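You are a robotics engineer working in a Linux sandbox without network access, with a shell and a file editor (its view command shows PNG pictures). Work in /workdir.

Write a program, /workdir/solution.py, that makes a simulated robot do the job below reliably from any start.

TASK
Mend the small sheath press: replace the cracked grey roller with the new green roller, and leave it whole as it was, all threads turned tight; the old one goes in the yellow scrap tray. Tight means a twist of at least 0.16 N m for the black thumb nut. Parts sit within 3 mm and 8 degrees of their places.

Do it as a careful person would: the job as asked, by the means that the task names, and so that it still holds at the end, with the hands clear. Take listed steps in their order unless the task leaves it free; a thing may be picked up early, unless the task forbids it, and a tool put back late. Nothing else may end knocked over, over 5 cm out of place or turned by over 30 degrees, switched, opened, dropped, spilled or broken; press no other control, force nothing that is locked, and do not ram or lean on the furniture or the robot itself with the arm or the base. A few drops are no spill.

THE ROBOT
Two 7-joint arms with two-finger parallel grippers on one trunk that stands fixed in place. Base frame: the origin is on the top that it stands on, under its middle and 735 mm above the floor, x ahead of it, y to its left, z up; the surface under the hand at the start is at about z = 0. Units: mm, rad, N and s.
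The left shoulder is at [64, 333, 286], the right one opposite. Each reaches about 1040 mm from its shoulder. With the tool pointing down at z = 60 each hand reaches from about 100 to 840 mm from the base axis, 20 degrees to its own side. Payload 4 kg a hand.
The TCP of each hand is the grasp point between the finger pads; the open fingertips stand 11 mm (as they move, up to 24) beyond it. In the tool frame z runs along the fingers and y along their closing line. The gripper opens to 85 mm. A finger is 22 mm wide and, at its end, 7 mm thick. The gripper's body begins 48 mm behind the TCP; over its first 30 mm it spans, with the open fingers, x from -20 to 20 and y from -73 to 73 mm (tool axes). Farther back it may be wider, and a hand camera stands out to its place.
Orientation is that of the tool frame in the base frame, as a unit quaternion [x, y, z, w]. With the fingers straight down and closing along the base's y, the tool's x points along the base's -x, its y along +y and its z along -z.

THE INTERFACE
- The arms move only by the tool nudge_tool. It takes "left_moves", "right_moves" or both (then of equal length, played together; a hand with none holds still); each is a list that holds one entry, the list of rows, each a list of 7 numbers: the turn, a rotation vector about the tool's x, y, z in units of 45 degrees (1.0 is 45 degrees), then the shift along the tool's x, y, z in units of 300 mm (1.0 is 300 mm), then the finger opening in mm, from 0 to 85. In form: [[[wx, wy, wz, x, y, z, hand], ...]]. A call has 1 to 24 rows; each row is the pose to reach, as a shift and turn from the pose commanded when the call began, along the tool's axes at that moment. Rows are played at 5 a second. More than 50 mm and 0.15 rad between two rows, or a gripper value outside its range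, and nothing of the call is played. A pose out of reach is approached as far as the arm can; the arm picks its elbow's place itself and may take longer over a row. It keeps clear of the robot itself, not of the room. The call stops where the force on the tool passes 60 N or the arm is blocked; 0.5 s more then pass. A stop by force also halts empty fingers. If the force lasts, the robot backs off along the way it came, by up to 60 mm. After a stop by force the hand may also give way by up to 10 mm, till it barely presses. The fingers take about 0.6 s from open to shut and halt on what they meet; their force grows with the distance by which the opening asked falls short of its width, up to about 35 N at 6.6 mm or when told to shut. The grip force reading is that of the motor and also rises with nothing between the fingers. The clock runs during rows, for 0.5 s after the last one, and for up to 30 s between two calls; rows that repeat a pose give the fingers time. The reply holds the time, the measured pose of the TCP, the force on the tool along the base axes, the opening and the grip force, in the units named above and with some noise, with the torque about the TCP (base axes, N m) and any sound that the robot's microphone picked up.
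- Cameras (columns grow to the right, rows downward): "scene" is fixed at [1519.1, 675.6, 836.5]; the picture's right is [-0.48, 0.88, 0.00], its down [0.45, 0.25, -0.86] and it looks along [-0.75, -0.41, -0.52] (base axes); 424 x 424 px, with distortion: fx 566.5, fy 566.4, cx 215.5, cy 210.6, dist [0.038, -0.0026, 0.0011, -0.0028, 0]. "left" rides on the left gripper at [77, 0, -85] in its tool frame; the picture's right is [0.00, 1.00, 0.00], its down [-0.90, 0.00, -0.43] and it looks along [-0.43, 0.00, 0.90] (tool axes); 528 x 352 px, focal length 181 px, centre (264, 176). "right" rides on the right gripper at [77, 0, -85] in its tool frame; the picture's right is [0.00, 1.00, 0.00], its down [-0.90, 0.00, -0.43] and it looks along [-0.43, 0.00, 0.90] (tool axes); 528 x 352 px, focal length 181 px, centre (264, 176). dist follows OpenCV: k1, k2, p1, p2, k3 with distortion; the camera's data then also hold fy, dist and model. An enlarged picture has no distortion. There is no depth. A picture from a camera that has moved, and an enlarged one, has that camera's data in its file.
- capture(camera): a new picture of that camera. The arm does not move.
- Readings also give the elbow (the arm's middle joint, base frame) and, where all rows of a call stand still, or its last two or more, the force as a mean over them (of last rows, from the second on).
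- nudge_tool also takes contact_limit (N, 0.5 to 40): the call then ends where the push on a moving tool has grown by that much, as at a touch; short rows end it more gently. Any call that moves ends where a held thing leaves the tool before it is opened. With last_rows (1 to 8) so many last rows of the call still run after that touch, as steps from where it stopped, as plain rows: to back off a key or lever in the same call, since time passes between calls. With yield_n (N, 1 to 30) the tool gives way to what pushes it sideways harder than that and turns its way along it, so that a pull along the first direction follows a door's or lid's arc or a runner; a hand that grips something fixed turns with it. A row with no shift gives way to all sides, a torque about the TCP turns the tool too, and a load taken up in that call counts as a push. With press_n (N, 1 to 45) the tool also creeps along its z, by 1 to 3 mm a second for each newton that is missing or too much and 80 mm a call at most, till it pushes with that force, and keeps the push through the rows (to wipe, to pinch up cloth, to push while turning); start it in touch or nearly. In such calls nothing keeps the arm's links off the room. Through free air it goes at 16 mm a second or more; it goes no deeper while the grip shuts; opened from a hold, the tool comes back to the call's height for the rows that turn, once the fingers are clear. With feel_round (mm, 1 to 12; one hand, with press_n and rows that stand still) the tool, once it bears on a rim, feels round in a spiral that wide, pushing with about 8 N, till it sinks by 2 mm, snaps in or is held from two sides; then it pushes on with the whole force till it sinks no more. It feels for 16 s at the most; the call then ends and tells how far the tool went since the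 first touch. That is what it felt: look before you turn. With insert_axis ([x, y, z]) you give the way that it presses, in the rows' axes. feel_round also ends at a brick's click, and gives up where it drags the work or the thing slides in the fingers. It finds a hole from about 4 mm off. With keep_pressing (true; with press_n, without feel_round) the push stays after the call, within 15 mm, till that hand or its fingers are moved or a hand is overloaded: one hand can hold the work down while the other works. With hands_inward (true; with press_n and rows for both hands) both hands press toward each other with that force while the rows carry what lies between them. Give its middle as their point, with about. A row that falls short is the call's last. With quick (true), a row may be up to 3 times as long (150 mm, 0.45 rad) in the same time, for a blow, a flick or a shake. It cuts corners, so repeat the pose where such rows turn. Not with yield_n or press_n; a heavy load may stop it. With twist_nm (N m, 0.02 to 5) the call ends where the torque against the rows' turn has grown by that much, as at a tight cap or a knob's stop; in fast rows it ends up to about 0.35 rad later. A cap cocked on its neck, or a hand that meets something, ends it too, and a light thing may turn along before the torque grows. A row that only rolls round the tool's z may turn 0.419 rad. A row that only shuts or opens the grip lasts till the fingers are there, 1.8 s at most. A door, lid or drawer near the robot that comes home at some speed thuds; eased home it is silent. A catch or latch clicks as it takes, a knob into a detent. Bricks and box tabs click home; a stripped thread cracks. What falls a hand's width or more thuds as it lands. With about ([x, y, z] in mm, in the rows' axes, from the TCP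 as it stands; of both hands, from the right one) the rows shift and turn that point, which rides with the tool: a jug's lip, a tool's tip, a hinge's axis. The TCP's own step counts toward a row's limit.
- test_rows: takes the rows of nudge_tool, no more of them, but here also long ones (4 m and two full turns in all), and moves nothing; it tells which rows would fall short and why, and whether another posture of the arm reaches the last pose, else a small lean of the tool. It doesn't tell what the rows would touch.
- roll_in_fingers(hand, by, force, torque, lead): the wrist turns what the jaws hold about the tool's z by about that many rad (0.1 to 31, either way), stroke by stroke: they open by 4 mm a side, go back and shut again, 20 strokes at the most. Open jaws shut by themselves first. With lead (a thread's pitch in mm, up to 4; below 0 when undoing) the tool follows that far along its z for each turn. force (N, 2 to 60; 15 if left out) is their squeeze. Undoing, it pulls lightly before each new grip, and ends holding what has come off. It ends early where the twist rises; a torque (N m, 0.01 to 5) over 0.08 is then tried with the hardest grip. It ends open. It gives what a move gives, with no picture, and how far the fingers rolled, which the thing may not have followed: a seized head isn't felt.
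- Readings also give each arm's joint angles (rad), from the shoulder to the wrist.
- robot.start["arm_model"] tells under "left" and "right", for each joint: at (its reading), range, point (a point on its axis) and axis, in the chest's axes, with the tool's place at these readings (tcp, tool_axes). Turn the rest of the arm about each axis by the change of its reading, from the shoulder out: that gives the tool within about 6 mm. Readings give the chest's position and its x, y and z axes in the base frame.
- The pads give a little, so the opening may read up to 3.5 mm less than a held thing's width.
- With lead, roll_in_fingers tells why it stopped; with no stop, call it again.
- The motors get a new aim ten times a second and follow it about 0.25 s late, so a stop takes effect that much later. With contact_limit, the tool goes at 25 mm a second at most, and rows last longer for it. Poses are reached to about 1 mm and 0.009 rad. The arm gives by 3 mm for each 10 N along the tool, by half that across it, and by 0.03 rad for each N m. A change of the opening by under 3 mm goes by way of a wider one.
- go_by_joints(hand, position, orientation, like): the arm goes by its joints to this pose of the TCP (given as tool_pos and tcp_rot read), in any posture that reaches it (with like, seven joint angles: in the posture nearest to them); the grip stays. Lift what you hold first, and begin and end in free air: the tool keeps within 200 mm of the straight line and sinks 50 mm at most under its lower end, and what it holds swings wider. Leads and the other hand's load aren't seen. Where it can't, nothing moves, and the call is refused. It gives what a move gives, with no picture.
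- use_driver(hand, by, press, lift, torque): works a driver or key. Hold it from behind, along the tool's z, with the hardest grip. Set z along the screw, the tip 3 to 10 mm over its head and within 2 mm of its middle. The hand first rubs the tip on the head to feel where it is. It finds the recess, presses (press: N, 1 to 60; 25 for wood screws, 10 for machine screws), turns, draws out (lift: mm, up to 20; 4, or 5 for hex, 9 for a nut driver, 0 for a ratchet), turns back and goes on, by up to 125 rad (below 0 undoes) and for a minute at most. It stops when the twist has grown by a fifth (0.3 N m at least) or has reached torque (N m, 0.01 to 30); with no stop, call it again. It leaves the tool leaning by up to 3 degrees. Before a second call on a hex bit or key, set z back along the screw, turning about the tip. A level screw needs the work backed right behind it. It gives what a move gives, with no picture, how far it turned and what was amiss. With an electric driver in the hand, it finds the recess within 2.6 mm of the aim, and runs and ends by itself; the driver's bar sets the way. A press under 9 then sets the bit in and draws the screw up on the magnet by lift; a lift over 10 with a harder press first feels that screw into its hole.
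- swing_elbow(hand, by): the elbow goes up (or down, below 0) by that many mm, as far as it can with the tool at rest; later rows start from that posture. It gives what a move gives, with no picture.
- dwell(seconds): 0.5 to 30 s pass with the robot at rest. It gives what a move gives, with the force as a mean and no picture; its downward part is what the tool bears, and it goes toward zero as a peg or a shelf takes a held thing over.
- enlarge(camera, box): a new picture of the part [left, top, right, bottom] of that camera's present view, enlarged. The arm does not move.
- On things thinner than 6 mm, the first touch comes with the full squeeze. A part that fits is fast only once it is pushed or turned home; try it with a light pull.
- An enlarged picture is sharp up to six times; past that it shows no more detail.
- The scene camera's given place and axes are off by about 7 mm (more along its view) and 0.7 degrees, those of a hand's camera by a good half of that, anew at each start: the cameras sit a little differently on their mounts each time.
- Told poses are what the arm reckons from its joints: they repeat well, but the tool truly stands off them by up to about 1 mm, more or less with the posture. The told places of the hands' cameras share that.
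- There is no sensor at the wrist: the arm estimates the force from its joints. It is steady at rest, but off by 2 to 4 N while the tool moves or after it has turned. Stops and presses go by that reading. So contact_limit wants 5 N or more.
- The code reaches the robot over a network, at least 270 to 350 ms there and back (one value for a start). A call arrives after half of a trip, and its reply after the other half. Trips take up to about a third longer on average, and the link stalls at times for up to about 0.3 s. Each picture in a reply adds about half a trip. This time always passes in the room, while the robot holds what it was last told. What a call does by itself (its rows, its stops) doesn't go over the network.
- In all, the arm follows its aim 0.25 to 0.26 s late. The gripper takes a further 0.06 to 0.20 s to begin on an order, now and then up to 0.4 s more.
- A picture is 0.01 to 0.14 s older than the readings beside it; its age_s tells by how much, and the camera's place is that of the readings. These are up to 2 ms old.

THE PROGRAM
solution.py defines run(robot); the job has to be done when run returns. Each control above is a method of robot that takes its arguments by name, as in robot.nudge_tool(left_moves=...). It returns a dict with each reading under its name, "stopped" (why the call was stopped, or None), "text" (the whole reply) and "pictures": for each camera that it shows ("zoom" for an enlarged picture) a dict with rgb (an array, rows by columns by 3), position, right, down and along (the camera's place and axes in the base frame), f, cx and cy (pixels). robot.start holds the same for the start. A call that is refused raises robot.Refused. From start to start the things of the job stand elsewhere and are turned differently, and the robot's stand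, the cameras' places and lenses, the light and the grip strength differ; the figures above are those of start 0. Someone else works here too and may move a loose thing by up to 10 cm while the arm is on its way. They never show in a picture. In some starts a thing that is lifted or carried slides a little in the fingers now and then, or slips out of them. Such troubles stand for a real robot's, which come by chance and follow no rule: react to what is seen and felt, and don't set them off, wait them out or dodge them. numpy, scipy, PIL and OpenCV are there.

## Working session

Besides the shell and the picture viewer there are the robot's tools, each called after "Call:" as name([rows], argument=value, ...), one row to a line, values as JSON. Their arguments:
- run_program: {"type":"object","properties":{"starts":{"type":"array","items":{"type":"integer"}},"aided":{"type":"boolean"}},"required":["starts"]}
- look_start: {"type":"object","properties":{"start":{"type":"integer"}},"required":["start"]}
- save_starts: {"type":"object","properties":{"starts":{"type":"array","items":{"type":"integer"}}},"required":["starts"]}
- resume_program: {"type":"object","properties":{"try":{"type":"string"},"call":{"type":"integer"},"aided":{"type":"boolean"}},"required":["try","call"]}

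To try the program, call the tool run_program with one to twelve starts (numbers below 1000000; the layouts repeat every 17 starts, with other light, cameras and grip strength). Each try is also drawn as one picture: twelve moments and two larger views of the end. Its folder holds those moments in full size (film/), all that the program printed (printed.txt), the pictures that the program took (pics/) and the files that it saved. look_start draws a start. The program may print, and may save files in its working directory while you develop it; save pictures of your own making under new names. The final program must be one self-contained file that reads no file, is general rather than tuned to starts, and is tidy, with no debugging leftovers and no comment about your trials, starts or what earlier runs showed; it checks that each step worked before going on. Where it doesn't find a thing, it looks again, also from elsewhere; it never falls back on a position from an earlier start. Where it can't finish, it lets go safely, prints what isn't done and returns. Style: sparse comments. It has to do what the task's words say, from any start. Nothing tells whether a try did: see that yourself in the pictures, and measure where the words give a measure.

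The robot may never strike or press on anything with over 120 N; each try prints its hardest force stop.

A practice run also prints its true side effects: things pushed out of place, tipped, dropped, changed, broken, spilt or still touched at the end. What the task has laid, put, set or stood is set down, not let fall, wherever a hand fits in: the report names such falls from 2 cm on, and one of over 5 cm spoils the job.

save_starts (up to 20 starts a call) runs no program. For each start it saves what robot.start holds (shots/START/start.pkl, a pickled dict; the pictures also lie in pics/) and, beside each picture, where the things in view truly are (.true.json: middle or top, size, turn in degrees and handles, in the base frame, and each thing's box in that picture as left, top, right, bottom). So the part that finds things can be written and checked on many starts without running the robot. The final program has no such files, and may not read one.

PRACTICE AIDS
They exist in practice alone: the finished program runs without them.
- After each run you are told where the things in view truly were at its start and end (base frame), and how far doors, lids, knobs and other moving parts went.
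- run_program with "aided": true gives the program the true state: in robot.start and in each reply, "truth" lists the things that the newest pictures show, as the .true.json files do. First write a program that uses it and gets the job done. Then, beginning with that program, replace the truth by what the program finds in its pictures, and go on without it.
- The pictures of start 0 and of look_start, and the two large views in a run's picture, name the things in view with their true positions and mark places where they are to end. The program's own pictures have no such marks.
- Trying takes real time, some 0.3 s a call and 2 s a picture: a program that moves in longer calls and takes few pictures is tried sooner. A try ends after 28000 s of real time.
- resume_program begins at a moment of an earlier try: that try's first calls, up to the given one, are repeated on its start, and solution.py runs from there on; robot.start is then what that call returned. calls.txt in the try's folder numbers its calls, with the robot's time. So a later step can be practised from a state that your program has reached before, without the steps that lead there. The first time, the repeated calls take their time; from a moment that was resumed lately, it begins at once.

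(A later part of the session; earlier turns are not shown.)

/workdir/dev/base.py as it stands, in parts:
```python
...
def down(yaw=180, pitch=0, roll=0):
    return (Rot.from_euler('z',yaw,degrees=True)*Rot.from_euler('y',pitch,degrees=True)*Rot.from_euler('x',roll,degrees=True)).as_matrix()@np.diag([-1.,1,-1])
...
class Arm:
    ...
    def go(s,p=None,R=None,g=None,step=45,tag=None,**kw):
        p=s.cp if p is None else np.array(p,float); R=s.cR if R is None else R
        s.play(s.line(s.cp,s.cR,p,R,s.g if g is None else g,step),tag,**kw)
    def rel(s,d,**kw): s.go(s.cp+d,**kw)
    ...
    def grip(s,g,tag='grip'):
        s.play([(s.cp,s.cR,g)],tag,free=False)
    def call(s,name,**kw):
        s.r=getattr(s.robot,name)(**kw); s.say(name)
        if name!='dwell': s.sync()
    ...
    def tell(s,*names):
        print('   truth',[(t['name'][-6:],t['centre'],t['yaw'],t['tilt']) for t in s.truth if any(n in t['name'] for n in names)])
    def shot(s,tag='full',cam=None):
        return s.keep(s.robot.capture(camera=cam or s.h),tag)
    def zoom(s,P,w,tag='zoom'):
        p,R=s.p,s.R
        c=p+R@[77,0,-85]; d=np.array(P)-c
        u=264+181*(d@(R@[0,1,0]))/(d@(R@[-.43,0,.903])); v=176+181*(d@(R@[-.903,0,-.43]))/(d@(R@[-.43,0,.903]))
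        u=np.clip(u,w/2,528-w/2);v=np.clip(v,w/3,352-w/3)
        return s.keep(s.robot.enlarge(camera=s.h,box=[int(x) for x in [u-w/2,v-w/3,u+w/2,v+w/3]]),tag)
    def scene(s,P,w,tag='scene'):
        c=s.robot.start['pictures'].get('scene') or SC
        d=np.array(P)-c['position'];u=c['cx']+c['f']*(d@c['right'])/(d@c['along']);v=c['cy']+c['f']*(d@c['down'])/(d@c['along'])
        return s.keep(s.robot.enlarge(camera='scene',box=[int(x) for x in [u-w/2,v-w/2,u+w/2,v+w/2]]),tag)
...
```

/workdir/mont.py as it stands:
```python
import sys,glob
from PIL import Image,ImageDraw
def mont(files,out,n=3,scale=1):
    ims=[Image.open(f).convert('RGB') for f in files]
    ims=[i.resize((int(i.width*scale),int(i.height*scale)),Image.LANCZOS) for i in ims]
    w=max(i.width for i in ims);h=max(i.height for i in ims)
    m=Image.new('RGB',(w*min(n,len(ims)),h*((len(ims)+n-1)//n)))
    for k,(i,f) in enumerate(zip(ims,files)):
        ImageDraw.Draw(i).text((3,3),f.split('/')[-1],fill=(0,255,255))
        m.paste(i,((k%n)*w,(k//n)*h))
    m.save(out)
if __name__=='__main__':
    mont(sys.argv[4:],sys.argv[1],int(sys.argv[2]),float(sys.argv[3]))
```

```bash
cd /workdir; d=$(ls -d runs/* | tail -1); cut -c1-220 $d/printed.txt; tail -2 $d/calls.txt; cd $d/pics; python3 /workdir/mont.py /tmp/b.png 3 1 $(ls *.png | tail -8)
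```

```text
back 289.5 [465.4 178.4 240.7] [180.    0.1  -0.2] F [0.9, 0.0, -0.7] Tz -0.1 w 30.1 34.8 q7 -0.073 
set 295.9 [399.7 320.1  38.2] [-179.9    0.1   -0.3] F [-0.2, -0.4, 1.2] Tz 0.11 w 30.1 34.9 q7 0.613 stopped in row 5 (left hand): the force on the tool changed 
grip 297.3 [399.9 320.1  38.1] [-179.9    0.1   -0.3] F [0.5, -0.4, 0.9] Tz 0.08 w 50.0 0.0 q7 0.613 
   truth [('mb nut', [695.0, 179.0, 182.0], -180.0, 0), ('mb nut', [399.0, 320.0, 20.0], 1.0, 0)]
over 305.1 [695.6 179.3 249.3] [30.   0.2  0.1] F [-0.9, 1.3, 3.5] Tz -0.39 w 50.0 0.0 q7 2.433 
at 306.4 [695.  179.  200.4] [30.3  0.2  0.1] F [-1.3, 1.4, 3.6] Tz -0.51 w 50.0 0.0 q7 2.438 
back 307.6 [695.2 178.5 199.5] [ 6.1  0.1 -0.2] F [-0.1, 0.9, 3.6] Tz -0.61 w 41.9 0.0 q7 2.829 
grip 309.3 [695.4 178.1 199.8] [ 6.3  0.1 -0.3] F [-0.3, -1.9, 4.0] Tz -0.51 w 29.5 34.8 q7 2.826 
undo 315.6 [695.  178.4 200.4] [-26.7  -0.   -0.1] F [-3.8, 0.0, 3.3] Tz -0.52 w 28.8 35.2 q7 -2.58 
back 323.0 [695.3 179.7 200.9] [22.   0.1 -0.1] F [-0.7, 3.0, 4.4] Tz -0.45 w 41.9 0.0 q7 2.283 
grip 324.4 [695.4 177.8 201.1] [22.1  0.1 -0.3] F [-0.1, 0.8, 4.3] Tz -0.31 w 30.1 34.9 q7 2.281 
undo 330.5 [695.7 178.6 201.9] [-10.8  -0.3  -0.3] F [0.6, -2.9, 2.4] Tz -0.6 w 30.1 34.5 q7 -2.819 
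back 337.8 [695.4 179.6 202.6] [23.7  0.  -0.2] F [-0.2, -0.6, 3.3] Tz -0.48 w 42.5 0.1 q7 2.22 
grip 339.6 [695.6 178.1 202.5] [23.8  0.1 -0.4] F [1.6, -2.6, 2.0] Tz -0.48 w 29.5 35.4 q7 2.217 
undo 345.7 [695.7 178.5 203.3] [-9.2 -0.1 -0.2] F [0.2, -2.0, -0.2] Tz -0.57 w 29.5 34.6 q7 -2.85 
back 353.6 [695.3 179.4 204.5] [23.5  0.  -0.2] F [-0.2, 1.2, 3.9] Tz -0.6 w 41.9 0.1 q7 2.224 
grip 355.5 [695.6 178.  204.7] [23.7  0.1 -0.3] F [1.6, -1.0, 3.4] Tz -0.5 w 29.2 34.9 q7 2.222 
undo 361.7 [695.7 178.6 205.7] [-9.4 -0.1 -0.2] F [-0.5, -1.6, 4.4] Tz -0.67 w 29.2 34.5 q7 -2.848 
back 369.5 [695.2 179.4 205.1] [24.5  0.2 -0.2] F [0.6, 1.3, 3.0] Tz -0.42 w 41.9 0.0 q7 2.21 
grip 370.8 [695.8 178.5 205.7] [24.4  0.  -0.2] F [2.4, -0.3, 2.2] Tz -0.48 w 29.2 35.1 q7 2.211 
undo 376.9 [696.  178.6 206.7] [-8.6 -0.1 -0.2] F [1.6, -1.0, 4.0] Tz -0.49 w 29.2 34.7 q7 -2.866 
   truth [('mb nut', [695.0, 179.0, 188.0], 5.0, 0), ('mb nut', [399.0, 320.0, 20.0], 1.0, 0)]
back 384.9 [694.9 179.3 206.9] [23.8  0.  -0.2] F [-0.5, 1.1, 4.6] Tz -0.51 w 41.9 0.0 q7 2.218 
grip 386.4 [695.7 178.5 207.1] [23.9  0.1 -0.3] F [1.7, 0.0, 4.9] Tz -0.6 w 29.2 34.5 q7 2.218 
undo 392.5 [695.7 178.7 208.1] [-8.9 -0.1 -0.2] F [1.8, -1.3, 3.5] Tz -0.57 w 29.2 34.8 q7 -2.859 
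   truth [('mb nut', [695.0, 179.0, 189.0], -27.0, 0), ('mb nut', [399.0, 320.0, 20.0], 1.0, 0)]
back 399.4 [695.4 180.1 208.5] [72.8  0.3  0.1] F [0.7, 0.2, 2.2] Tz -0.24 w 42.5 0.1 q7 1.377 
roll_in_fingers 410.8 [696.3 176.8 214.6] [-37.2  -0.   -0.1] F [0.4, 0.8, 3.4] Tz -0.42 w 29.2 34.6 q7 -2.738 it has come off its thread and is still held fingers rolled: -4.363 strokes: 2 stopped: it has come off its t
back 416.4 [695.  179.4 239.7] [-179.9    0.1   -0.1] F [0.5, 0.9, 0.3] Tz -0.04 w 29.2 34.9 q7 -0.353 
   truth [('mb nut', [696.0, 180.0, 221.0], 79.0, 0), ('mb nut', [399.0, 320.0, 20.0], 1.0, 0)]
set 423.0 [449.6 319.7  39.1] [-179.8    0.    -0.1] F [0.2, -0.1, -0.3] Tz -0.17 w 29.2 34.4 q7 -0.442 stopped in row 5 (left hand): the force on the tool changed 
grip 424.2 [449.7 319.7  39. ] [-179.8    0.    -0.1] F [0.7, -0.2, -0.8] Tz -0.12 w 50.4 0.0 q7 -0.442 
   truth [('mb nut', [450.0, 321.0, 20.0], 79.0, 0), ('mb nut', [399.0, 320.0, 20.0], 1.0, 0)]
106 429.4 s nudge_tool
107 429.7 s capture
```

```bash
cd /workdir; cat > dev/e4.py <<'E'
def run(robot):
    a=Arm(robot); a.g=50
    a.go([580,179,215]);a.go([580,179,189.3],tag='at');a.call('dwell',seconds=0.5)
    a.grip(0); a.shot('barheld')
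    a.rel([0,0,30],step=5,contact_limit=20,tag='lift');a.call('dwell',seconds=0.5)
    a.shot('barlift');a.tell('bar','spring')
    a.zoom([695,179,190],88,'barfar');a.zoom([465,179,190],88,'barnear')
    a.go([620,335,225]);a.go([620,335,50]);a.call('dwell',seconds=0.5);a.go([620,335,25],contact_limit=6,step=4,tag='set')
    a.grip(45);a.rel([0,0,150]);a.shot('barboard');a.tell('bar')
    a.go([600,335,230]);a.go([502,179,225])
    a.zoom([502,179,150],100,'block')
    a.go([502,179,155],tag='at');a.zoom([502,179,150],110,'block');a.call('dwell',seconds=0.5)
    a.grip(0)
    a.rel([0,0,25],step=5,contact_limit=20,tag='lift');a.call('dwell',seconds=0.5)
    a.zoom([502,179,150],130,'blocklift');a.tell('block','spring')
    a.go([502,179,240]);a.scene([502,179,190],71)
    a.go([400,250,240]);a.go([400,250,62]);a.go([400,250,35],contact_limit=6,step=4,tag='set')
    a.grip(50);a.rel([0,0,60]);a.zoom([400,250,30],100,'blockboard');a.tell('block','spring')
    a.go([400,250,240]);a.go([658,179,225])
    a.go([658,179,155],tag='at');a.grip(0)
    a.rel([0,0,25],step=5,contact_limit=20,tag='lift')
    a.go([658,179,240]);a.go([420,110,240]);a.go([420,95,62]);a.go([420,95,35],contact_limit=6,step=4,tag='set')
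    a.grip(50);a.rel([0,0,60]);a.zoom([420,95,30],100,'blockboard');a.tell('block','spring')
    a.go([420,95,240]);a.go([580,179,240],g=60)
    a.zoom([502,179,125],88,'slot');a.zoom([658,179,125],88,'slot')
    a.go([580,179,121],contact_limit=8,tag='at');a.call('dwell',seconds=0.5);a.grip(0)
    a.shot('rollerheld')
    a.rel([0,0,45],step=5,contact_limit=20,tag='lift');a.call('dwell',seconds=0.5)
    a.shot('rollerlift');a.tell('roller')
    a.go([580,179,240]);a.go([280,168,240],tag='tray');a.go([280,168,70]);a.go([280,168,40],contact_limit=6,step=4,tag='set')
    a.grip(60);a.rel([0,0,200]);a.shot('tray');a.tell('roller')
    a.go([502,179,240],g=85);a.zoom([502,179,125],88,'empty')
    a.go([425,179,200]);a.zoom([490,179,130],160,'emptytop')
    a.go([580,179,200]);a.zoom([665,179,130],160,'emptytop');a.zoom([502,179,125],88,'empty')
    a.go([580,179,260]);a.shot('empty')
E
cat dev/base.py dev/e4.py > solution.py
```

```text
(no output)
```

Call:
resume_program(try="006_start0", call=107, aided=true)

```text
start 0: the program ran to its end; ended at 529 s after 74 calls; force stops 0; side effects: none; picture: runs/007_start0/film.png
truly, at the start (base frame, mm): green roller middle [831.0, 156.0, 32.0], turned 174.0 degrees; brass bearing block middle [658.0, 179.0, 138.0], turned -180.0 degrees; red rubber spring middle [658.0, 180.0, 153.0], turned -180.0 degrees; brass bearing block middle [502.0, 179.0, 138.0], turned -180.0 degrees; red rubber spring middle [502.0, 180.0, 153.0], turned 180.0 degrees; top bar middle [580.0, 179.0, 168.0], turned 180.0 degrees; black thumb nut middle [695.0, 179.0, 182.0], turned -180.0 degrees; black thumb nut middle [465.0, 179.0, 182.0], turned -180.0 degrees; cracked grey roller middle [580.0, 178.0,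 108.0], turned -180.0 degrees; mangle scrap top [265.0, 169.0, 16.0], turned -180.0 degrees; sheath press leaflet middle [619.0, -134.0, 133.0], turned 163.0 degrees; yellow scrap tray middle [265.0, 168.0, 27.0], turned -180.0 degrees
truly, at the end (base frame, mm): green roller middle [831.0, 156.0, 32.0], turned 174.0 degrees; brass bearing block middle [419.0, 96.0, 33.0], turned -180.0 degrees; red rubber spring middle [419.0, 96.0, 48.0], turned 171.0 degrees; brass bearing block middle [401.0, 250.0, 33.0], turned -180.0 degrees; red rubber spring middle [400.0, 250.0, 48.0], turned -163.0 degrees; top bar middle [620.0, 336.0, 17.0], turned -180.0 degrees; black thumb nut middle [450.0, 321.0, 20.0], turned 79.0 degrees; black thumb nut middle [399.0, 320.0, 20.0], turned 1.0 degrees; cracked grey roller middle [280.0, 170.0, 43.0], turned -180.0 degrees; mangle scrap top [265.0, 168.0, 16.0], turned 180.0 degrees; small sheath press crank middle [566.0, 180.0, 67.0], turned to 309.6 degrees (shut 0.0, open 360.0); small sheath press middle [580.0, 191.0, 98.0], turned -180.0 degrees; repair work board middle [565.0, 211.0, 17.0], turned -180.0 degrees; sheath press leaflet middle [619.0, -134.0, 133.0], turned 163.0 degrees; yellow scrap tray middle [265.0, 168.0, 27.0], turned 180.0 degrees
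truly, parts that move: small sheath press crank turns from 0 (shut) to 360 (open) degrees: 214.4 at the start, 214.4 to 309.6 on the way, 309.6 at the end
 block', [657.0, 180.0, 138.0], -180.0, 4), ('spring', [657.0, 182.0, 153.0], 172.0, 4), (' block', [502.0, 180.0, 163.0], -180.0, 3), ('spring', [502.0, 182.0, 178.0], -163.0, 3)]
set 468.9 [400.1 249.9  50.2] [-179.8    0.     0. ] F [-0.4, 0.1, 1.2] Tz 0.04 w 32.4 34.5 q7 -0.67 stopped in row 5 (left hand): the force on the tool changed 
grip 470.2 [400.2 252.   49.5] [-179.7   -0.1   -0.2] F [0.3, 3.5, 1.0] Tz -0.04 w 50.0 0.0 q7 -0.668 
   truth [(' block', [657.0, 180.0, 138.0], -180.0, 3), ('spring', [657.0, 181.0, 153.0], 171.0, 4), (' block', [401.0, 250.0, 33.0], -180.0, 0), ('spring', [400.0, 250.0, 48.0], -163.0, 0)]
at 476.8 [658.2 178.5 155.1] [-179.7   -0.1   -0.1] F [-0.4, -0.3, 1.8] Tz -0.15 w 50.4 0.0 q7 -0.459 
grip 478.2 [657.9 178.5 155.5] [-179.7    0.2   -0.1] F [0.2, 0.7, 0.9] Tz -0.1 w 32.4 34.4 q7 -0.461 
lift 480.2 [658.  178.5 180. ] [-179.8    0.     0. ] F [1.4, 0.1, -1.9] Tz 0.06 w 32.4 34.5 q7 -0.447 
set 487.3 [419.9  95.4  50.1] [-179.8    0.    -0.1] F [-0.7, 0.9, 0.2] Tz -0.07 w 32.4 34.9 q7 -0.972 stopped in row 5 (left hand): the force on the tool changed 
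grip 488.6 [420.   95.4  50. ] [-179.8   -0.1   -0.1] F [-0.5, 1.1, 0.2] Tz -0.08 w 50.4 0.0 q7 -0.972 
   truth [(' block', [419.0, 96.0, 33.0], -180.0, 0), ('spring', [419.0, 96.0, 48.0], 171.0, 0), (' block', [401.0, 250.0, 33.0], -180.0, 0), ('spring', [400.0, 250.0, 48.0], -163.0, 0)]
at 500.3 [580.4 178.5 120.9] [-179.8    0.    -0.1] F [1.3, -1.1, 0.4] Tz -0.05 w 60.5 0.1 q7 -0.548 
dwell 501.7 [580.4 178.5 121. ] [-179.8    0.    -0.1] F [1.7, -1.2, -0.2] Tz -0.04 w 60.5 0.2 q7 -0.548 
grip 503.1 [580.4 178.5 121.8] [-179.7    0.1    0.1] F [3.2, -2.5, 4.1] Tz 0.14 w 39.6 35.0 q7 -0.548 
lift 506.5 [580.2 178.8 166.3] [-179.8    0.     0. ] F [-0.3, -0.2, -3.0] Tz 0.11 w 39.6 34.5 q7 -0.52 
dwell 507.8 [580.2 178.8 165.9] [-179.8    0.     0. ] F [0.0, -0.4, -2.8] Tz 0.09 w 39.6 34.6 q7 -0.522 
   truth [('roller', [831.0, 156.0, 32.0], 174.0, 0), ('roller', [579.0, 180.0, 152.0], -180.0, 10)]
tray 511.9 [280.1 168.9 239.1] [-179.8    0.    -0.1] F [-1.3, 0.5, -2.4] Tz -0.09 w 39.6 34.6 q7 -0.644 
set 515.0 [280.6 169.   65.6] [-179.8    0.     0. ] F [0.6, -0.6, -4.7] Tz 0.18 w 39.6 34.1 q7 -1.133 stopped in row 3 (left hand): the force on the tool changed 
grip 516.4 [280.7 168.9  65.6] [-179.7    0.     0. ] F [0.2, -0.3, -2.3] Tz 0.17 w 59.9 0.1 q7 -1.133 
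   truth [('roller', [831.0, 156.0, 32.0], 174.0, 0), ('roller', [280.0, 170.0, 43.0], -180.0, 11)]
```

```bash
cd /workdir; d=$(ls -d runs/* | tail -1); cut -c1-260 $d/printed.txt; tail -2 $d/calls.txt; cat > vm.py <<'E'
import sys,pickle
from PIL import Image,ImageDraw
out,n,sc=sys.argv[1],int(sys.argv[2]),float(sys.argv[3]);files=sys.argv[4:]
ims=[Image.fromarray(pickle.load(open(f,'rb'))['pic']['rgb']) for f in files]
ims=[i.resize((int(i.width*sc),int(i.height*sc)),Image.LANCZOS) for i in ims]
w=max(i.width for i in ims);h=max(i.height for i in ims)
m=Image.new('RGB',(w*min(n,len(ims)),h*((len(ims)+n-1)//n)))
for k,(i,f) in enumerate(zip(ims,files)):
    ImageDraw.Draw(i).text((3,3),f.split('/')[-1],fill=(0,255,255)); m.paste(i,((k%n)*w,(k//n)*h))
m.save(out)
E
python3 vm.py /tmp/a.png 3 1 $(ls $d/v*.pkl | head -12); python3 vm.py /tmp/b.png 3 1 $(ls $d/v*.pkl | tail -n +13)
```

```text
at 432.2 [580.  179.2 189.7] [-179.8    0.    -0.1] F [0.6, 2.1, 0.0] Tz -0.05 w 50.4 0.1 q7 -0.534 
dwell 433.5 [580.  178.9 189. ] [-179.8    0.    -0.1] F [0.5, 2.2, -0.8] Tz -0.18 w 50.4 0.0 q7 -0.534 
grip 434.9 [580.  178.6 189. ] [-179.8    0.     0. ] F [0.3, 1.4, 2.2] Tz -0.18 w 25.9 34.1 q7 -0.534 
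lift 437.6 [579.9 179.3 219.6] [-179.8    0.1   -0.1] F [1.1, -0.1, -2.8] Tz -0.06 w 25.9 34.7 q7 -0.517 
dwell 439.0 [579.6 179.5 219.1] [-179.8    0.    -0.1] F [1.3, 0.1, -2.6] Tz 0.0 w 25.9 34.7 q7 -0.517 
   truth [('spring', [658.0, 181.0, 153.0], 173.0, 3), ('spring', [502.0, 181.0, 153.0], -163.0, 3), ('op bar', [580.0, 180.0, 199.0], -180.0, 1)]
dwell 445.0 [620.5 334.5  49.5] [-179.8    0.    -0.1] F [-0.5, -0.3, -3.2] Tz -0.04 w 25.9 35.1 q7 -0.286 
set 446.9 [620.4 335.   37.8] [-179.8    0.    -0.1] F [0.5, 1.1, 0.2] Tz 0.09 w 25.9 35.0 q7 -0.304 stopped in row 6 (left hand): the force on the tool changed 
grip 448.4 [620.5 334.9  37.9] [-179.8    0.    -0.1] F [0.5, 0.7, 1.8] Tz -0.06 w 45.2 0.1 q7 -0.304 
   truth [('op bar', [620.0, 336.0, 17.0], -180.0, 0)]
at 455.4 [501.4 179.6 154.8] [-179.8   -0.1   -0.1] F [-0.6, -0.5, 1.8] Tz 0.03 w 45.2 0.1 q7 -0.623 
dwell 457.3 [501.5 179.6 155.2] [-179.8    0.    -0.1] F [0.2, -1.0, 1.5] Tz 0.05 w 45.5 0.0 q7 -0.623 
grip 458.5 [501.6 178.7 155.5] [-179.8    0.1    0. ] F [0.4, -2.0, 0.8] Tz 0.1 w 32.4 34.7 q7 -0.623 
lift 460.6 [501.7 179.7 180. ] [-179.8    0.     0. ] F [0.6, 2.4, -0.7] Tz 0.05 w 32.4 34.7 q7 -0.604 
dwell 461.9 [501.7 179.6 179.6] [-179.8    0.     0. ] F [0.6, 2.0, -0.1] Tz -0.03 w 32.4 34.8 q7 -0.604 
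   truth [(' block', [657.0, 180.0, 138.0], -180.0, 4), ('spring', [657.0, 182.0, 153.0], 172.0, 4), (' block', [502.0, 180.0, 163.0], -180.0, 3), ('spring', [502.0, 182.0, 178.0], -163.0, 3)]
set 468.9 [400.1 249.9  50.2] [-179.8    0.     0. ] F [-0.4, 0.1, 1.2] Tz 0.04 w 32.4 34.5 q7 -0.67 stopped in row 5 (left hand): the force on the tool changed 
grip 470.2 [400.2 252.   49.5] [-179.7   -0.1   -0.2] F [0.3, 3.5, 1.0] Tz -0.04 w 50.0 0.0 q7 -0.668 
   truth [(' block', [657.0, 180.0, 138.0], -180.0, 3), ('spring', [657.0, 181.0, 153.0], 171.0, 4), (' block', [401.0, 250.0, 33.0], -180.0, 0), ('spring', [400.0, 250.0, 48.0], -163.0, 0)]
at 476.8 [658.2 178.5 155.1] [-179.7   -0.1   -0.1] F [-0.4, -0.3, 1.8] Tz -0.15 w 50.4 0.0 q7 -0.459 
grip 478.2 [657.9 178.5 155.5] [-179.7    0.2   -0.1] F [0.2, 0.7, 0.9] Tz -0.1 w 32.4 34.4 q7 -0.461 
lift 480.2 [658.  178.5 180. ] [-179.8    0.     0. ] F [1.4, 0.1, -1.9] Tz 0.06 w 32.4 34.5 q7 -0.447 
set 487.3 [419.9  95.4  50.1] [-179.8    0.    -0.1] F [-0.7, 0.9, 0.2] Tz -0.07 w 32.4 34.9 q7 -0.972 stopped in row 5 (left hand): the force on the tool changed 
grip 488.6 [420.   95.4  50. ] [-179.8   -0.1   -0.1] F [-0.5, 1.1, 0.2] Tz -0.08 w 50.4 0.0 q7 -0.972 
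   truth [(' block', [419.0, 96.0, 33.0], -180.0, 0), ('spring', [419.0, 96.0, 48.0], 171.0, 0), (' block', [401.0, 250.0, 33.0], -180.0, 0), ('spring', [400.0, 250.0, 48.0], -163.0, 0)]
at 500.3 [580.4 178.5 120.9] [-179.8    0.    -0.1] F [1.3, -1.1, 0.4] Tz -0.05 w 60.5 0.1 q7 -0.548 
dwell 501.7 [580.4 178.5 121. ] [-179.8    0.    -0.1] F [1.7, -1.2, -0.2] Tz -0.04 w 60.5 0.2 q7 -0.548 
grip 503.1 [580.4 178.5 121.8] [-179.7    0.1    0.1] F [3.2, -2.5, 4.1] Tz 0.14 w 39.6 35.0 q7 -0.548 
lift 506.5 [580.2 178.8 166.3] [-179.8    0.     0. ] F [-0.3, -0.2, -3.0] Tz 0.11 w 39.6 34.5 q7 -0.52 
dwell 507.8 [580.2 178.8 165.9] [-179.8    0.     0. ] F [0.0, -0.4, -2.8] Tz 0.09 w 39.6 34.6 q7 -0.522 
   truth [('roller', [831.0, 156.0, 32.0], 174.0, 0), ('roller', [579.0, 180.0, 152.0], -180.0, 10)]
tray 511.9 [280.1 168.9 239.1] [-179.8    0.    -0.1] F [-1.3, 0.5, -2.4] Tz -0.09 w 39.6 34.6 q7 -0.644 
set 515.0 [280.6 169.   65.6] [-179.8    0.     0. ] F [0.6, -0.6, -4.7] Tz 0.18 w 39.6 34.1 q7 -1.133 stopped in row 3 (left hand): the force on the tool changed 
grip 516.4 [280.7 168.9  65.6] [-179.7    0.     0. ] F [0.2, -0.3, -2.3] Tz 0.17 w 59.9 0.1 q7 -1.133 
   truth [('roller', [831.0, 156.0, 32.0], 174.0, 0), ('roller', [280.0, 170.0, 43.0], -180.0, 11)]
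180 528.4 s nudge_tool
181 528.7 s capture
```

View /tmp/a.png

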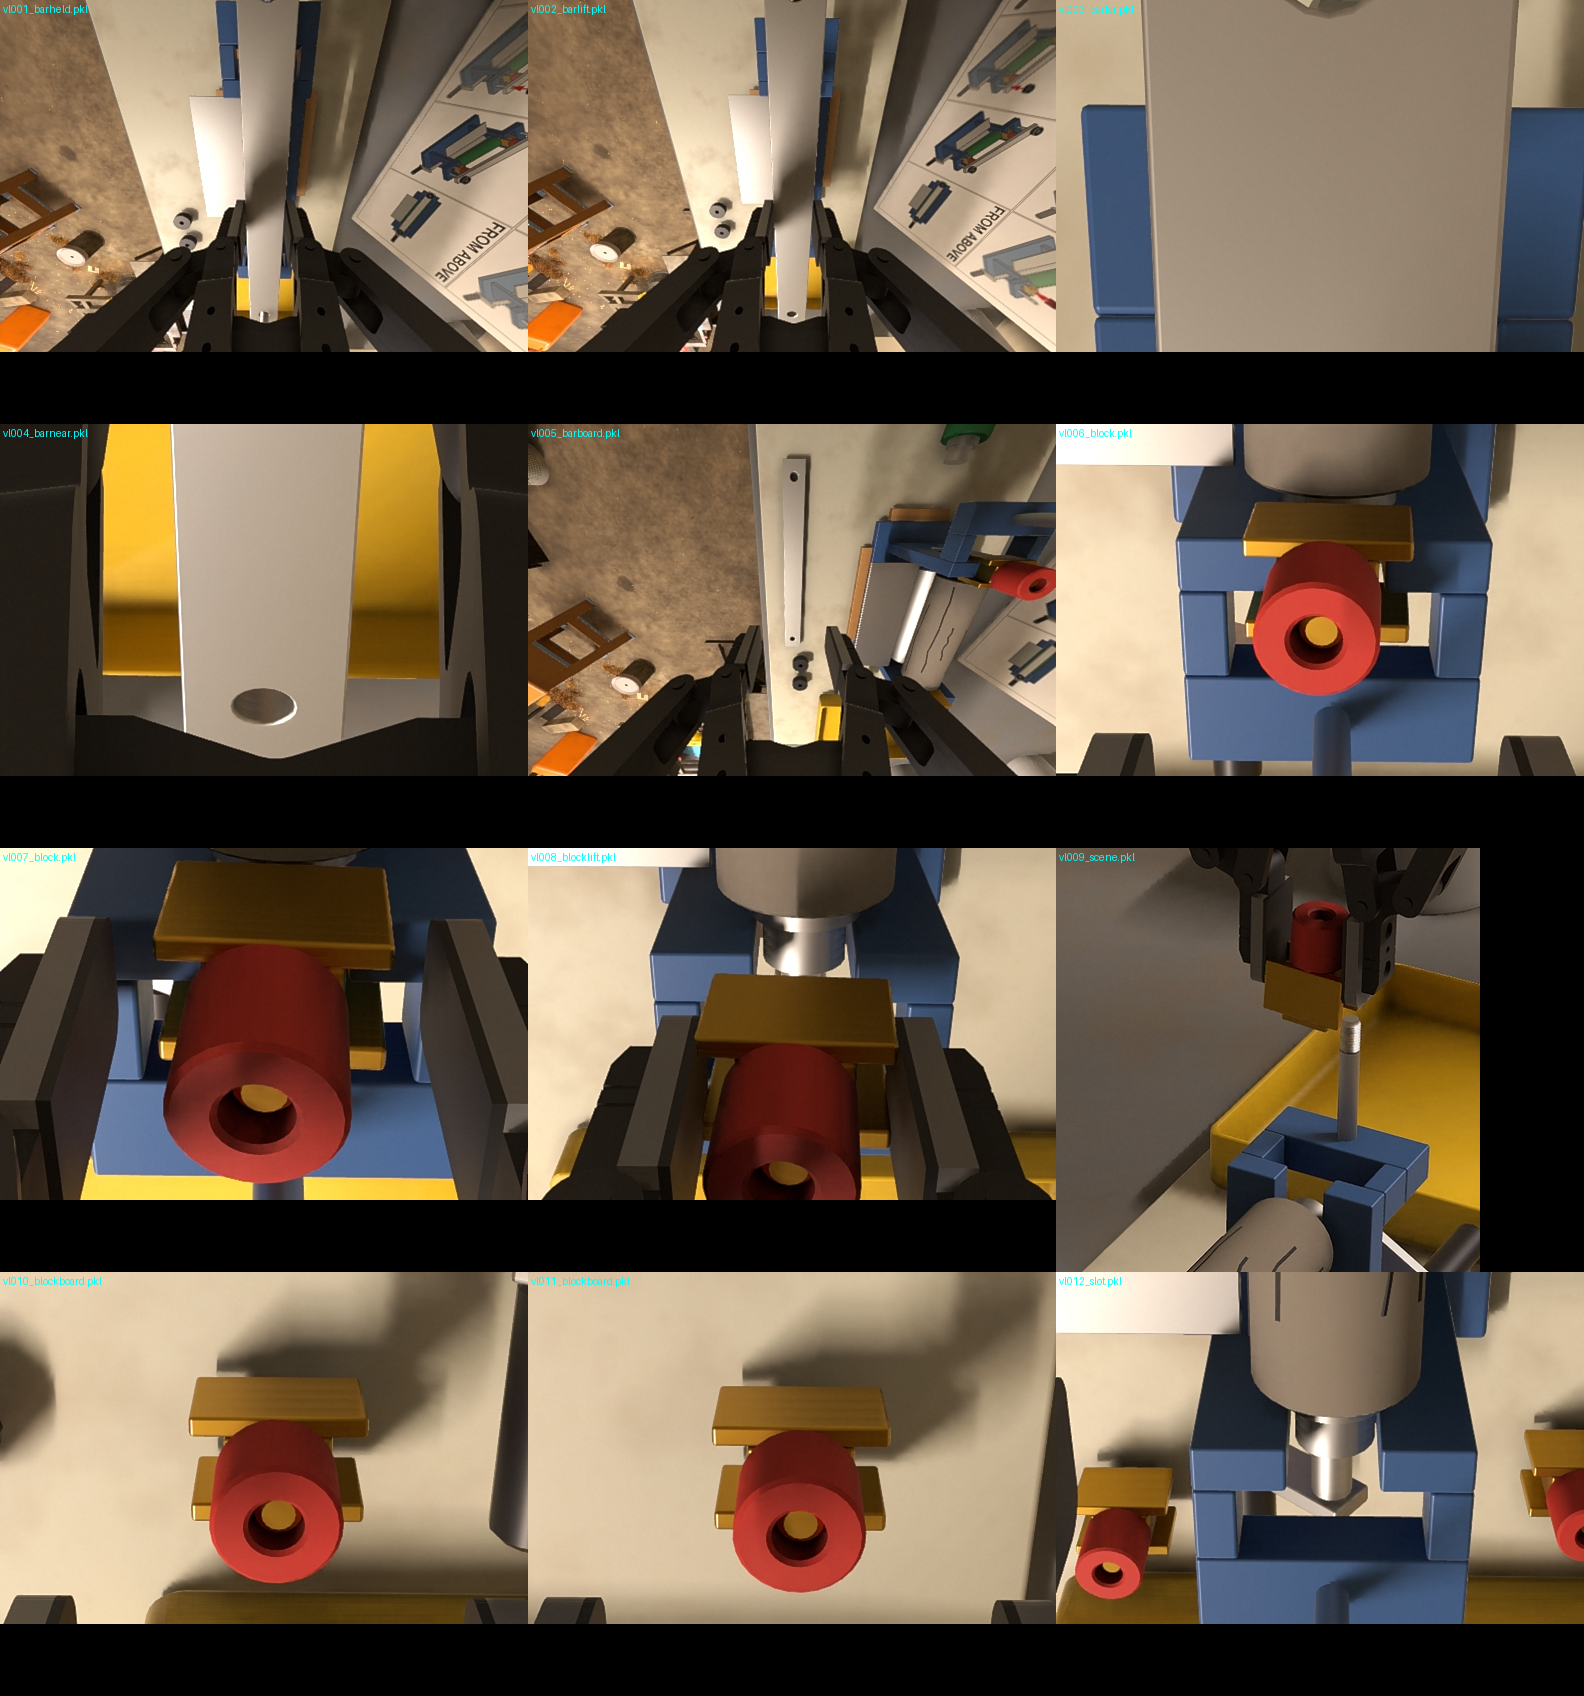

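View /tmp/b.png

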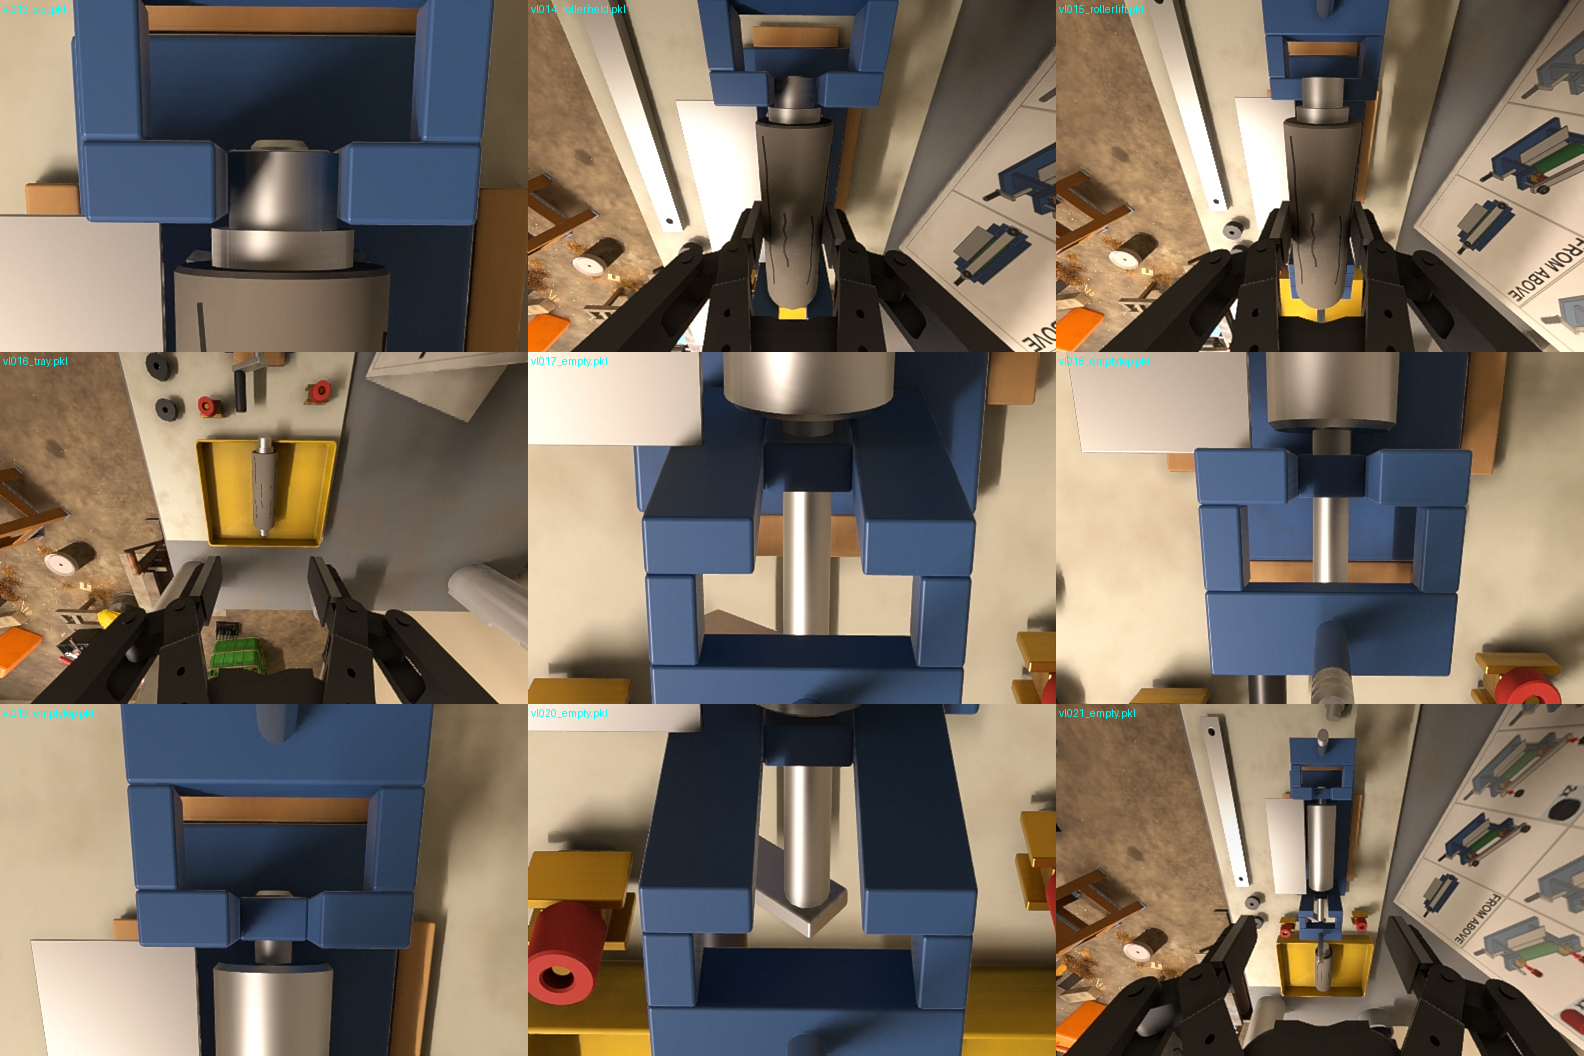

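```bash
cd /workdir; cat > dev/ortho.py <<'E'
import sys,pickle,json,numpy as np,cv2
from PIL import Image
def load(f):
    if f.endswith('.pkl'): return pickle.load(open(f,'rb'))['pic']
    d=json.load(open(f[:-4]+'.json')); d={k:(np.array(v) if isinstance(v,list) else v) for k,v in d.items()}
    d['rgb']=np.array(Image.open(f).convert('RGB')); return d
def ortho(pic,o,ex,ey,w,h,s=8,grid=5):
    a,b=np.meshgrid(np.arange(-w/2,w/2,1/s),np.arange(-h/2,h/2,1/s))
    P=np.array(o)+a[...,None]*np.array(ex)+b[...,None]*np.array(ey)-pic['position']
    z=P@pic['along'];u=pic['cx']+pic['f']*(P@pic['right'])/z-.5;v=pic['cy']+pic['f']*(P@pic['down'])/z-.5
    im=cv2.remap(pic['rgb'],u.astype('f4'),v.astype('f4'),cv2.INTER_CUBIC)
    im=(255*(im/255)**0.7).astype('u1')
    for g in range(-int(w/2)//grid*grid,int(w/2),grid):
        for k in range(-int(h/2)//grid*grid,int(h/2),grid):
            cv2.circle(im,(int((g+w/2)*s),int((k+h/2)*s)),2 if g%10==0 and k%10==0 else 1,(255,0,255) if g and k else (0,255,0),-1)
    return im
E
python3 - <<'E'
import sys;sys.path.insert(0,'/workdir/dev')
from ortho import *
import glob
from scipy.spatial.transform import Rotation as Rot
d='/workdir/runs/007_start0/'
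M=[]
for f in glob.glob('/workdir/runs/00[4-7]*/v*.pkl'):
    v=pickle.load(open(f,'rb'))
    if 'scene' in f: continue
    c=v['pic'];M.append([*(v['R'].T@(c['position']-v['p'])),*(v['R'].T@c['along']),*(v['R'].T@c['right'])])
print(np.mean(M,0),np.std(M,0))
a=ortho(load(d+'vl019_emptytop.pkl'),[678,179,130],[0,-1,0],[-1,0,0],80,80)
b=ortho(load(d+'vl013_slot.pkl'),[658,179,108],[0,-1,0],[-1,0,0],80,80)
c=ortho(load('/workdir/runs/003_start0/pics/020_zoom.png'),[490,179,145],[1,0,0],[0,0,-1],80,80)
e=ortho(load(d+'vl011_blockboard.pkl'),[419,96,38],[0,-1,0],[-1,0,0],80,80)
Image.fromarray(np.vstack([np.hstack([a,b]),np.hstack([c,e])])).save('/tmp/a.png')
E
```

```text
[ 7.67690281e+01 -2.56639336e-03 -8.49348442e+01 -4.30688056e-01
  5.10007192e-04  9.02504164e-01 -1.23466429e-03  1.00000271e+00
 -1.15481247e-03] [2.44271301e-01 2.19308167e-01 2.67468129e-01 1.36909233e-03
 1.62882569e-03 6.53016433e-04 7.57701897e-04 1.96716702e-05
 1.73298413e-03]
```

View /tmp/a.png

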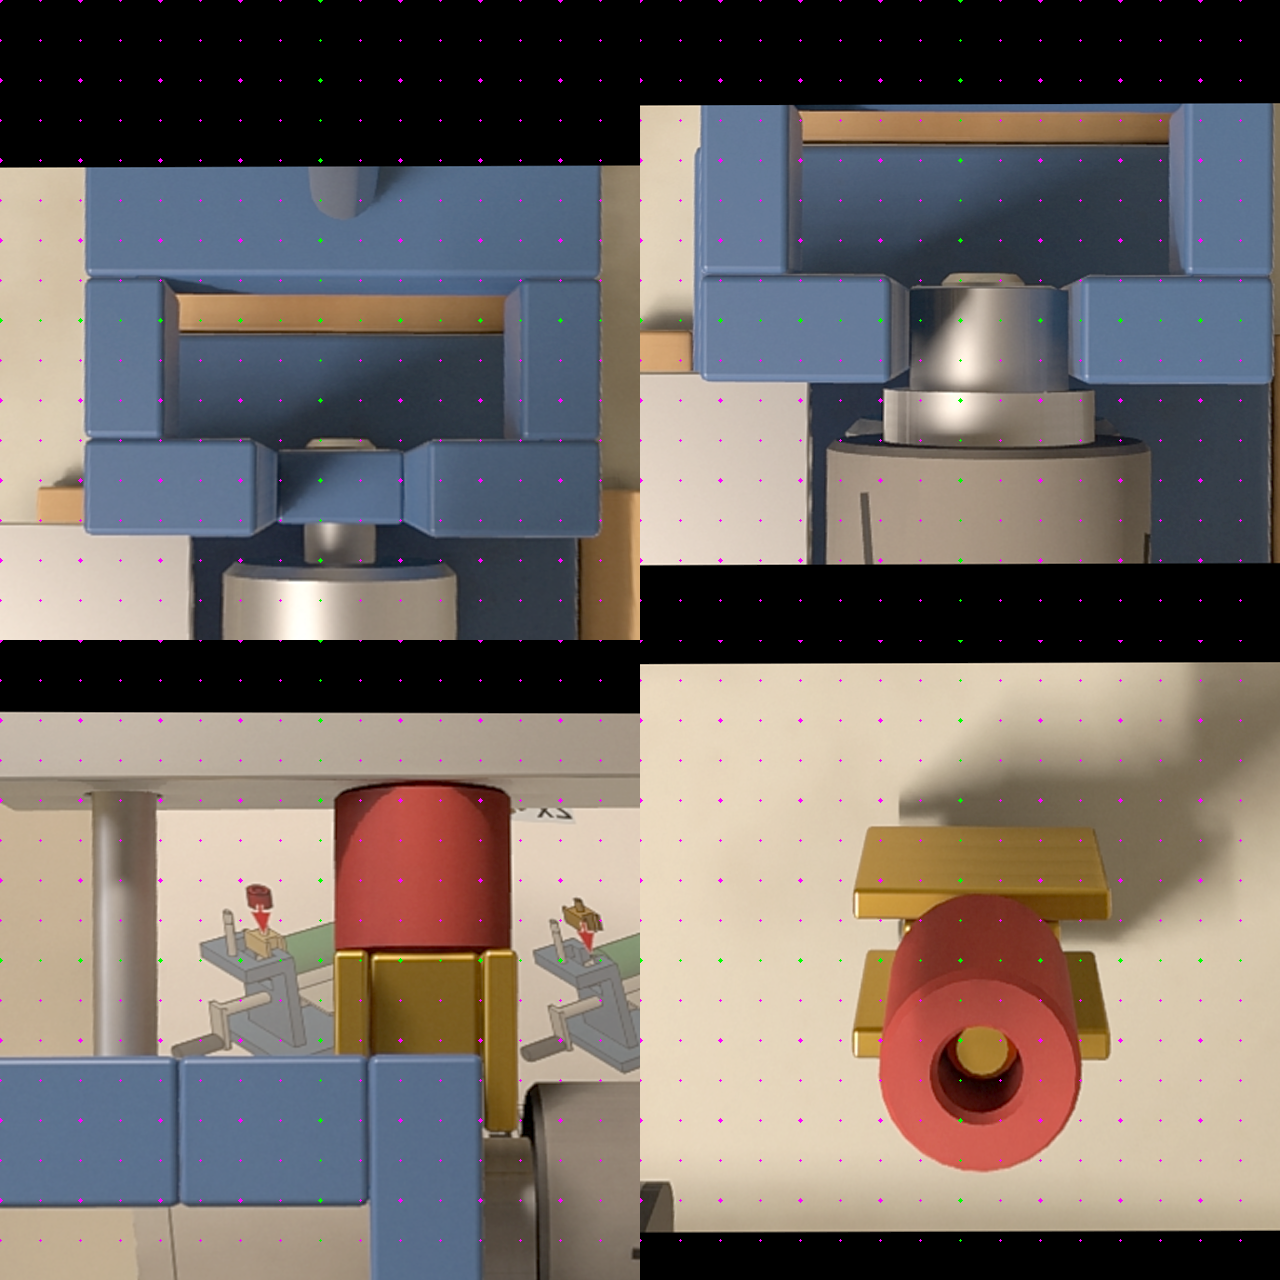

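```bash
cd /workdir; cat > dev/e5.py <<'E'
def run(robot):
    a=Arm(robot); a.g=60
    def find(name,near):
        return min((t for t in a.truth if name in t['name']),key=lambda t:np.linalg.norm(np.array(t['centre'])-near))
    def lower(p,tag,lim=6,step=3):
        a.go(p,contact_limit=lim,step=step,tag=tag)
    a.go([800,170,230],down(180,20)); r=robot.capture(camera='left');print(list(r));a.shot('green');a.zoom([831,156,32],200,'green')
    R=down(174,15);c=np.array([831,156,32.])
    a.go(c-R[:,2]*80,R);a.zoom(c,280,'green');lower(c-R[:,2]*14,'at',8,8);a.grip(0);a.rel([0,0,50]);a.shot('greenheld');a.tell('green')
    R=down(180,15);c=np.array([770,275,32.])
    a.go([810,275,100],R);a.go(c-R[:,2]*14+[0,0,12]);lower(c-R[:,2]*14-[0,0,10],'set');a.grip(60);a.rel([-10,0,60]);a.go([770,275,110],down(180),tag='over');a.zoom(c,280,'green');a.tell('green')
    t=find('green',c);c=np.array(t['centre'])
    a.go(c+[0,0,50],down(t['yaw']%180+(180 if t['yaw']%180<90 else 0)));lower(c+[0,0,14],'at',8,8);a.grip(0);a.rel([0,0,50]);a.shot('greenheld');a.tell('green')
    a.go([720,275,230]);a.go([580,179,230],down(180));a.go([580,179,166]);a.shot('greenover');a.tell('green');a.zoom([658,179,135],100,'greenover')
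    for dx in (3,1.5,-1.5,0):
        a.go([580+dx,179,164]);lower([580+dx,179,115],f'ins{dx}');a.shot('ins');a.tell('green')
    a.grip(60);a.rel([0,0,110]);a.shot('greenin');a.tell('green')
    for src,x in (([401,250],502),([419,96],658)):
        a.go([*src,240],g=50);a.go([*src,90]);lower([*src,50.5],'at',8,8);a.grip(0);a.go([*src,240]);a.go([x,179,240]);a.go([x,179,175]);a.zoom([x,179,135],130,'blockover');a.tell('block')
        for d in ([(2.5,0),(0,2.5),(0,0)] if x==502 else [(-1.3,0),(0,-1.3),(0,0)]):
            a.go([x+d[0],179+d[1],173]);lower([x+d[0],179+d[1],148],f'ins{d}')
        a.grip(48);a.rel([0,0,70]);a.zoom([x,179,140],100,'blockin');a.tell('block','spring')
    a.go([620,336,230],g=45);a.go([620,336,70]);lower([620,336,37.8],'at',8,8);a.grip(0);a.go([620,336,230]);a.go([580,179,230]);a.go([580,179,216]);a.shot('barover');a.tell('bar')
    for d in [(3,0),(0,3),(1.5,0),(0,0)]:
        a.go([580+d[0],179+d[1],216]);lower([580+d[0],179+d[1],183],f'ins{d}');a.shot('ins');a.tell('bar')
    a.grip(45);a.rel([0,0,60]);a.shot('barin');a.tell('bar','spring')
    a.go([450,321,240],g=50);a.go([450,321,70]);lower([450,321,38.5],'at',8,8);a.grip(0);a.go([450,321,240]);a.go([465,179,240]);a.go([465,179,225]);a.zoom([465,179,190],110,'nutover');a.tell('nut')
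    for d in [(3,0),(0,1.5),(0,0)]:
        a.go([465+d[0],179+d[1],216]);lower([465+d[0],179+d[1],200],f'ins{d}',6,2);a.zoom([465,179,190],110,'nutins');a.tell('nut')
E
cat dev/base.py dev/e5.py > solution.py
```

```text
(no output)
```

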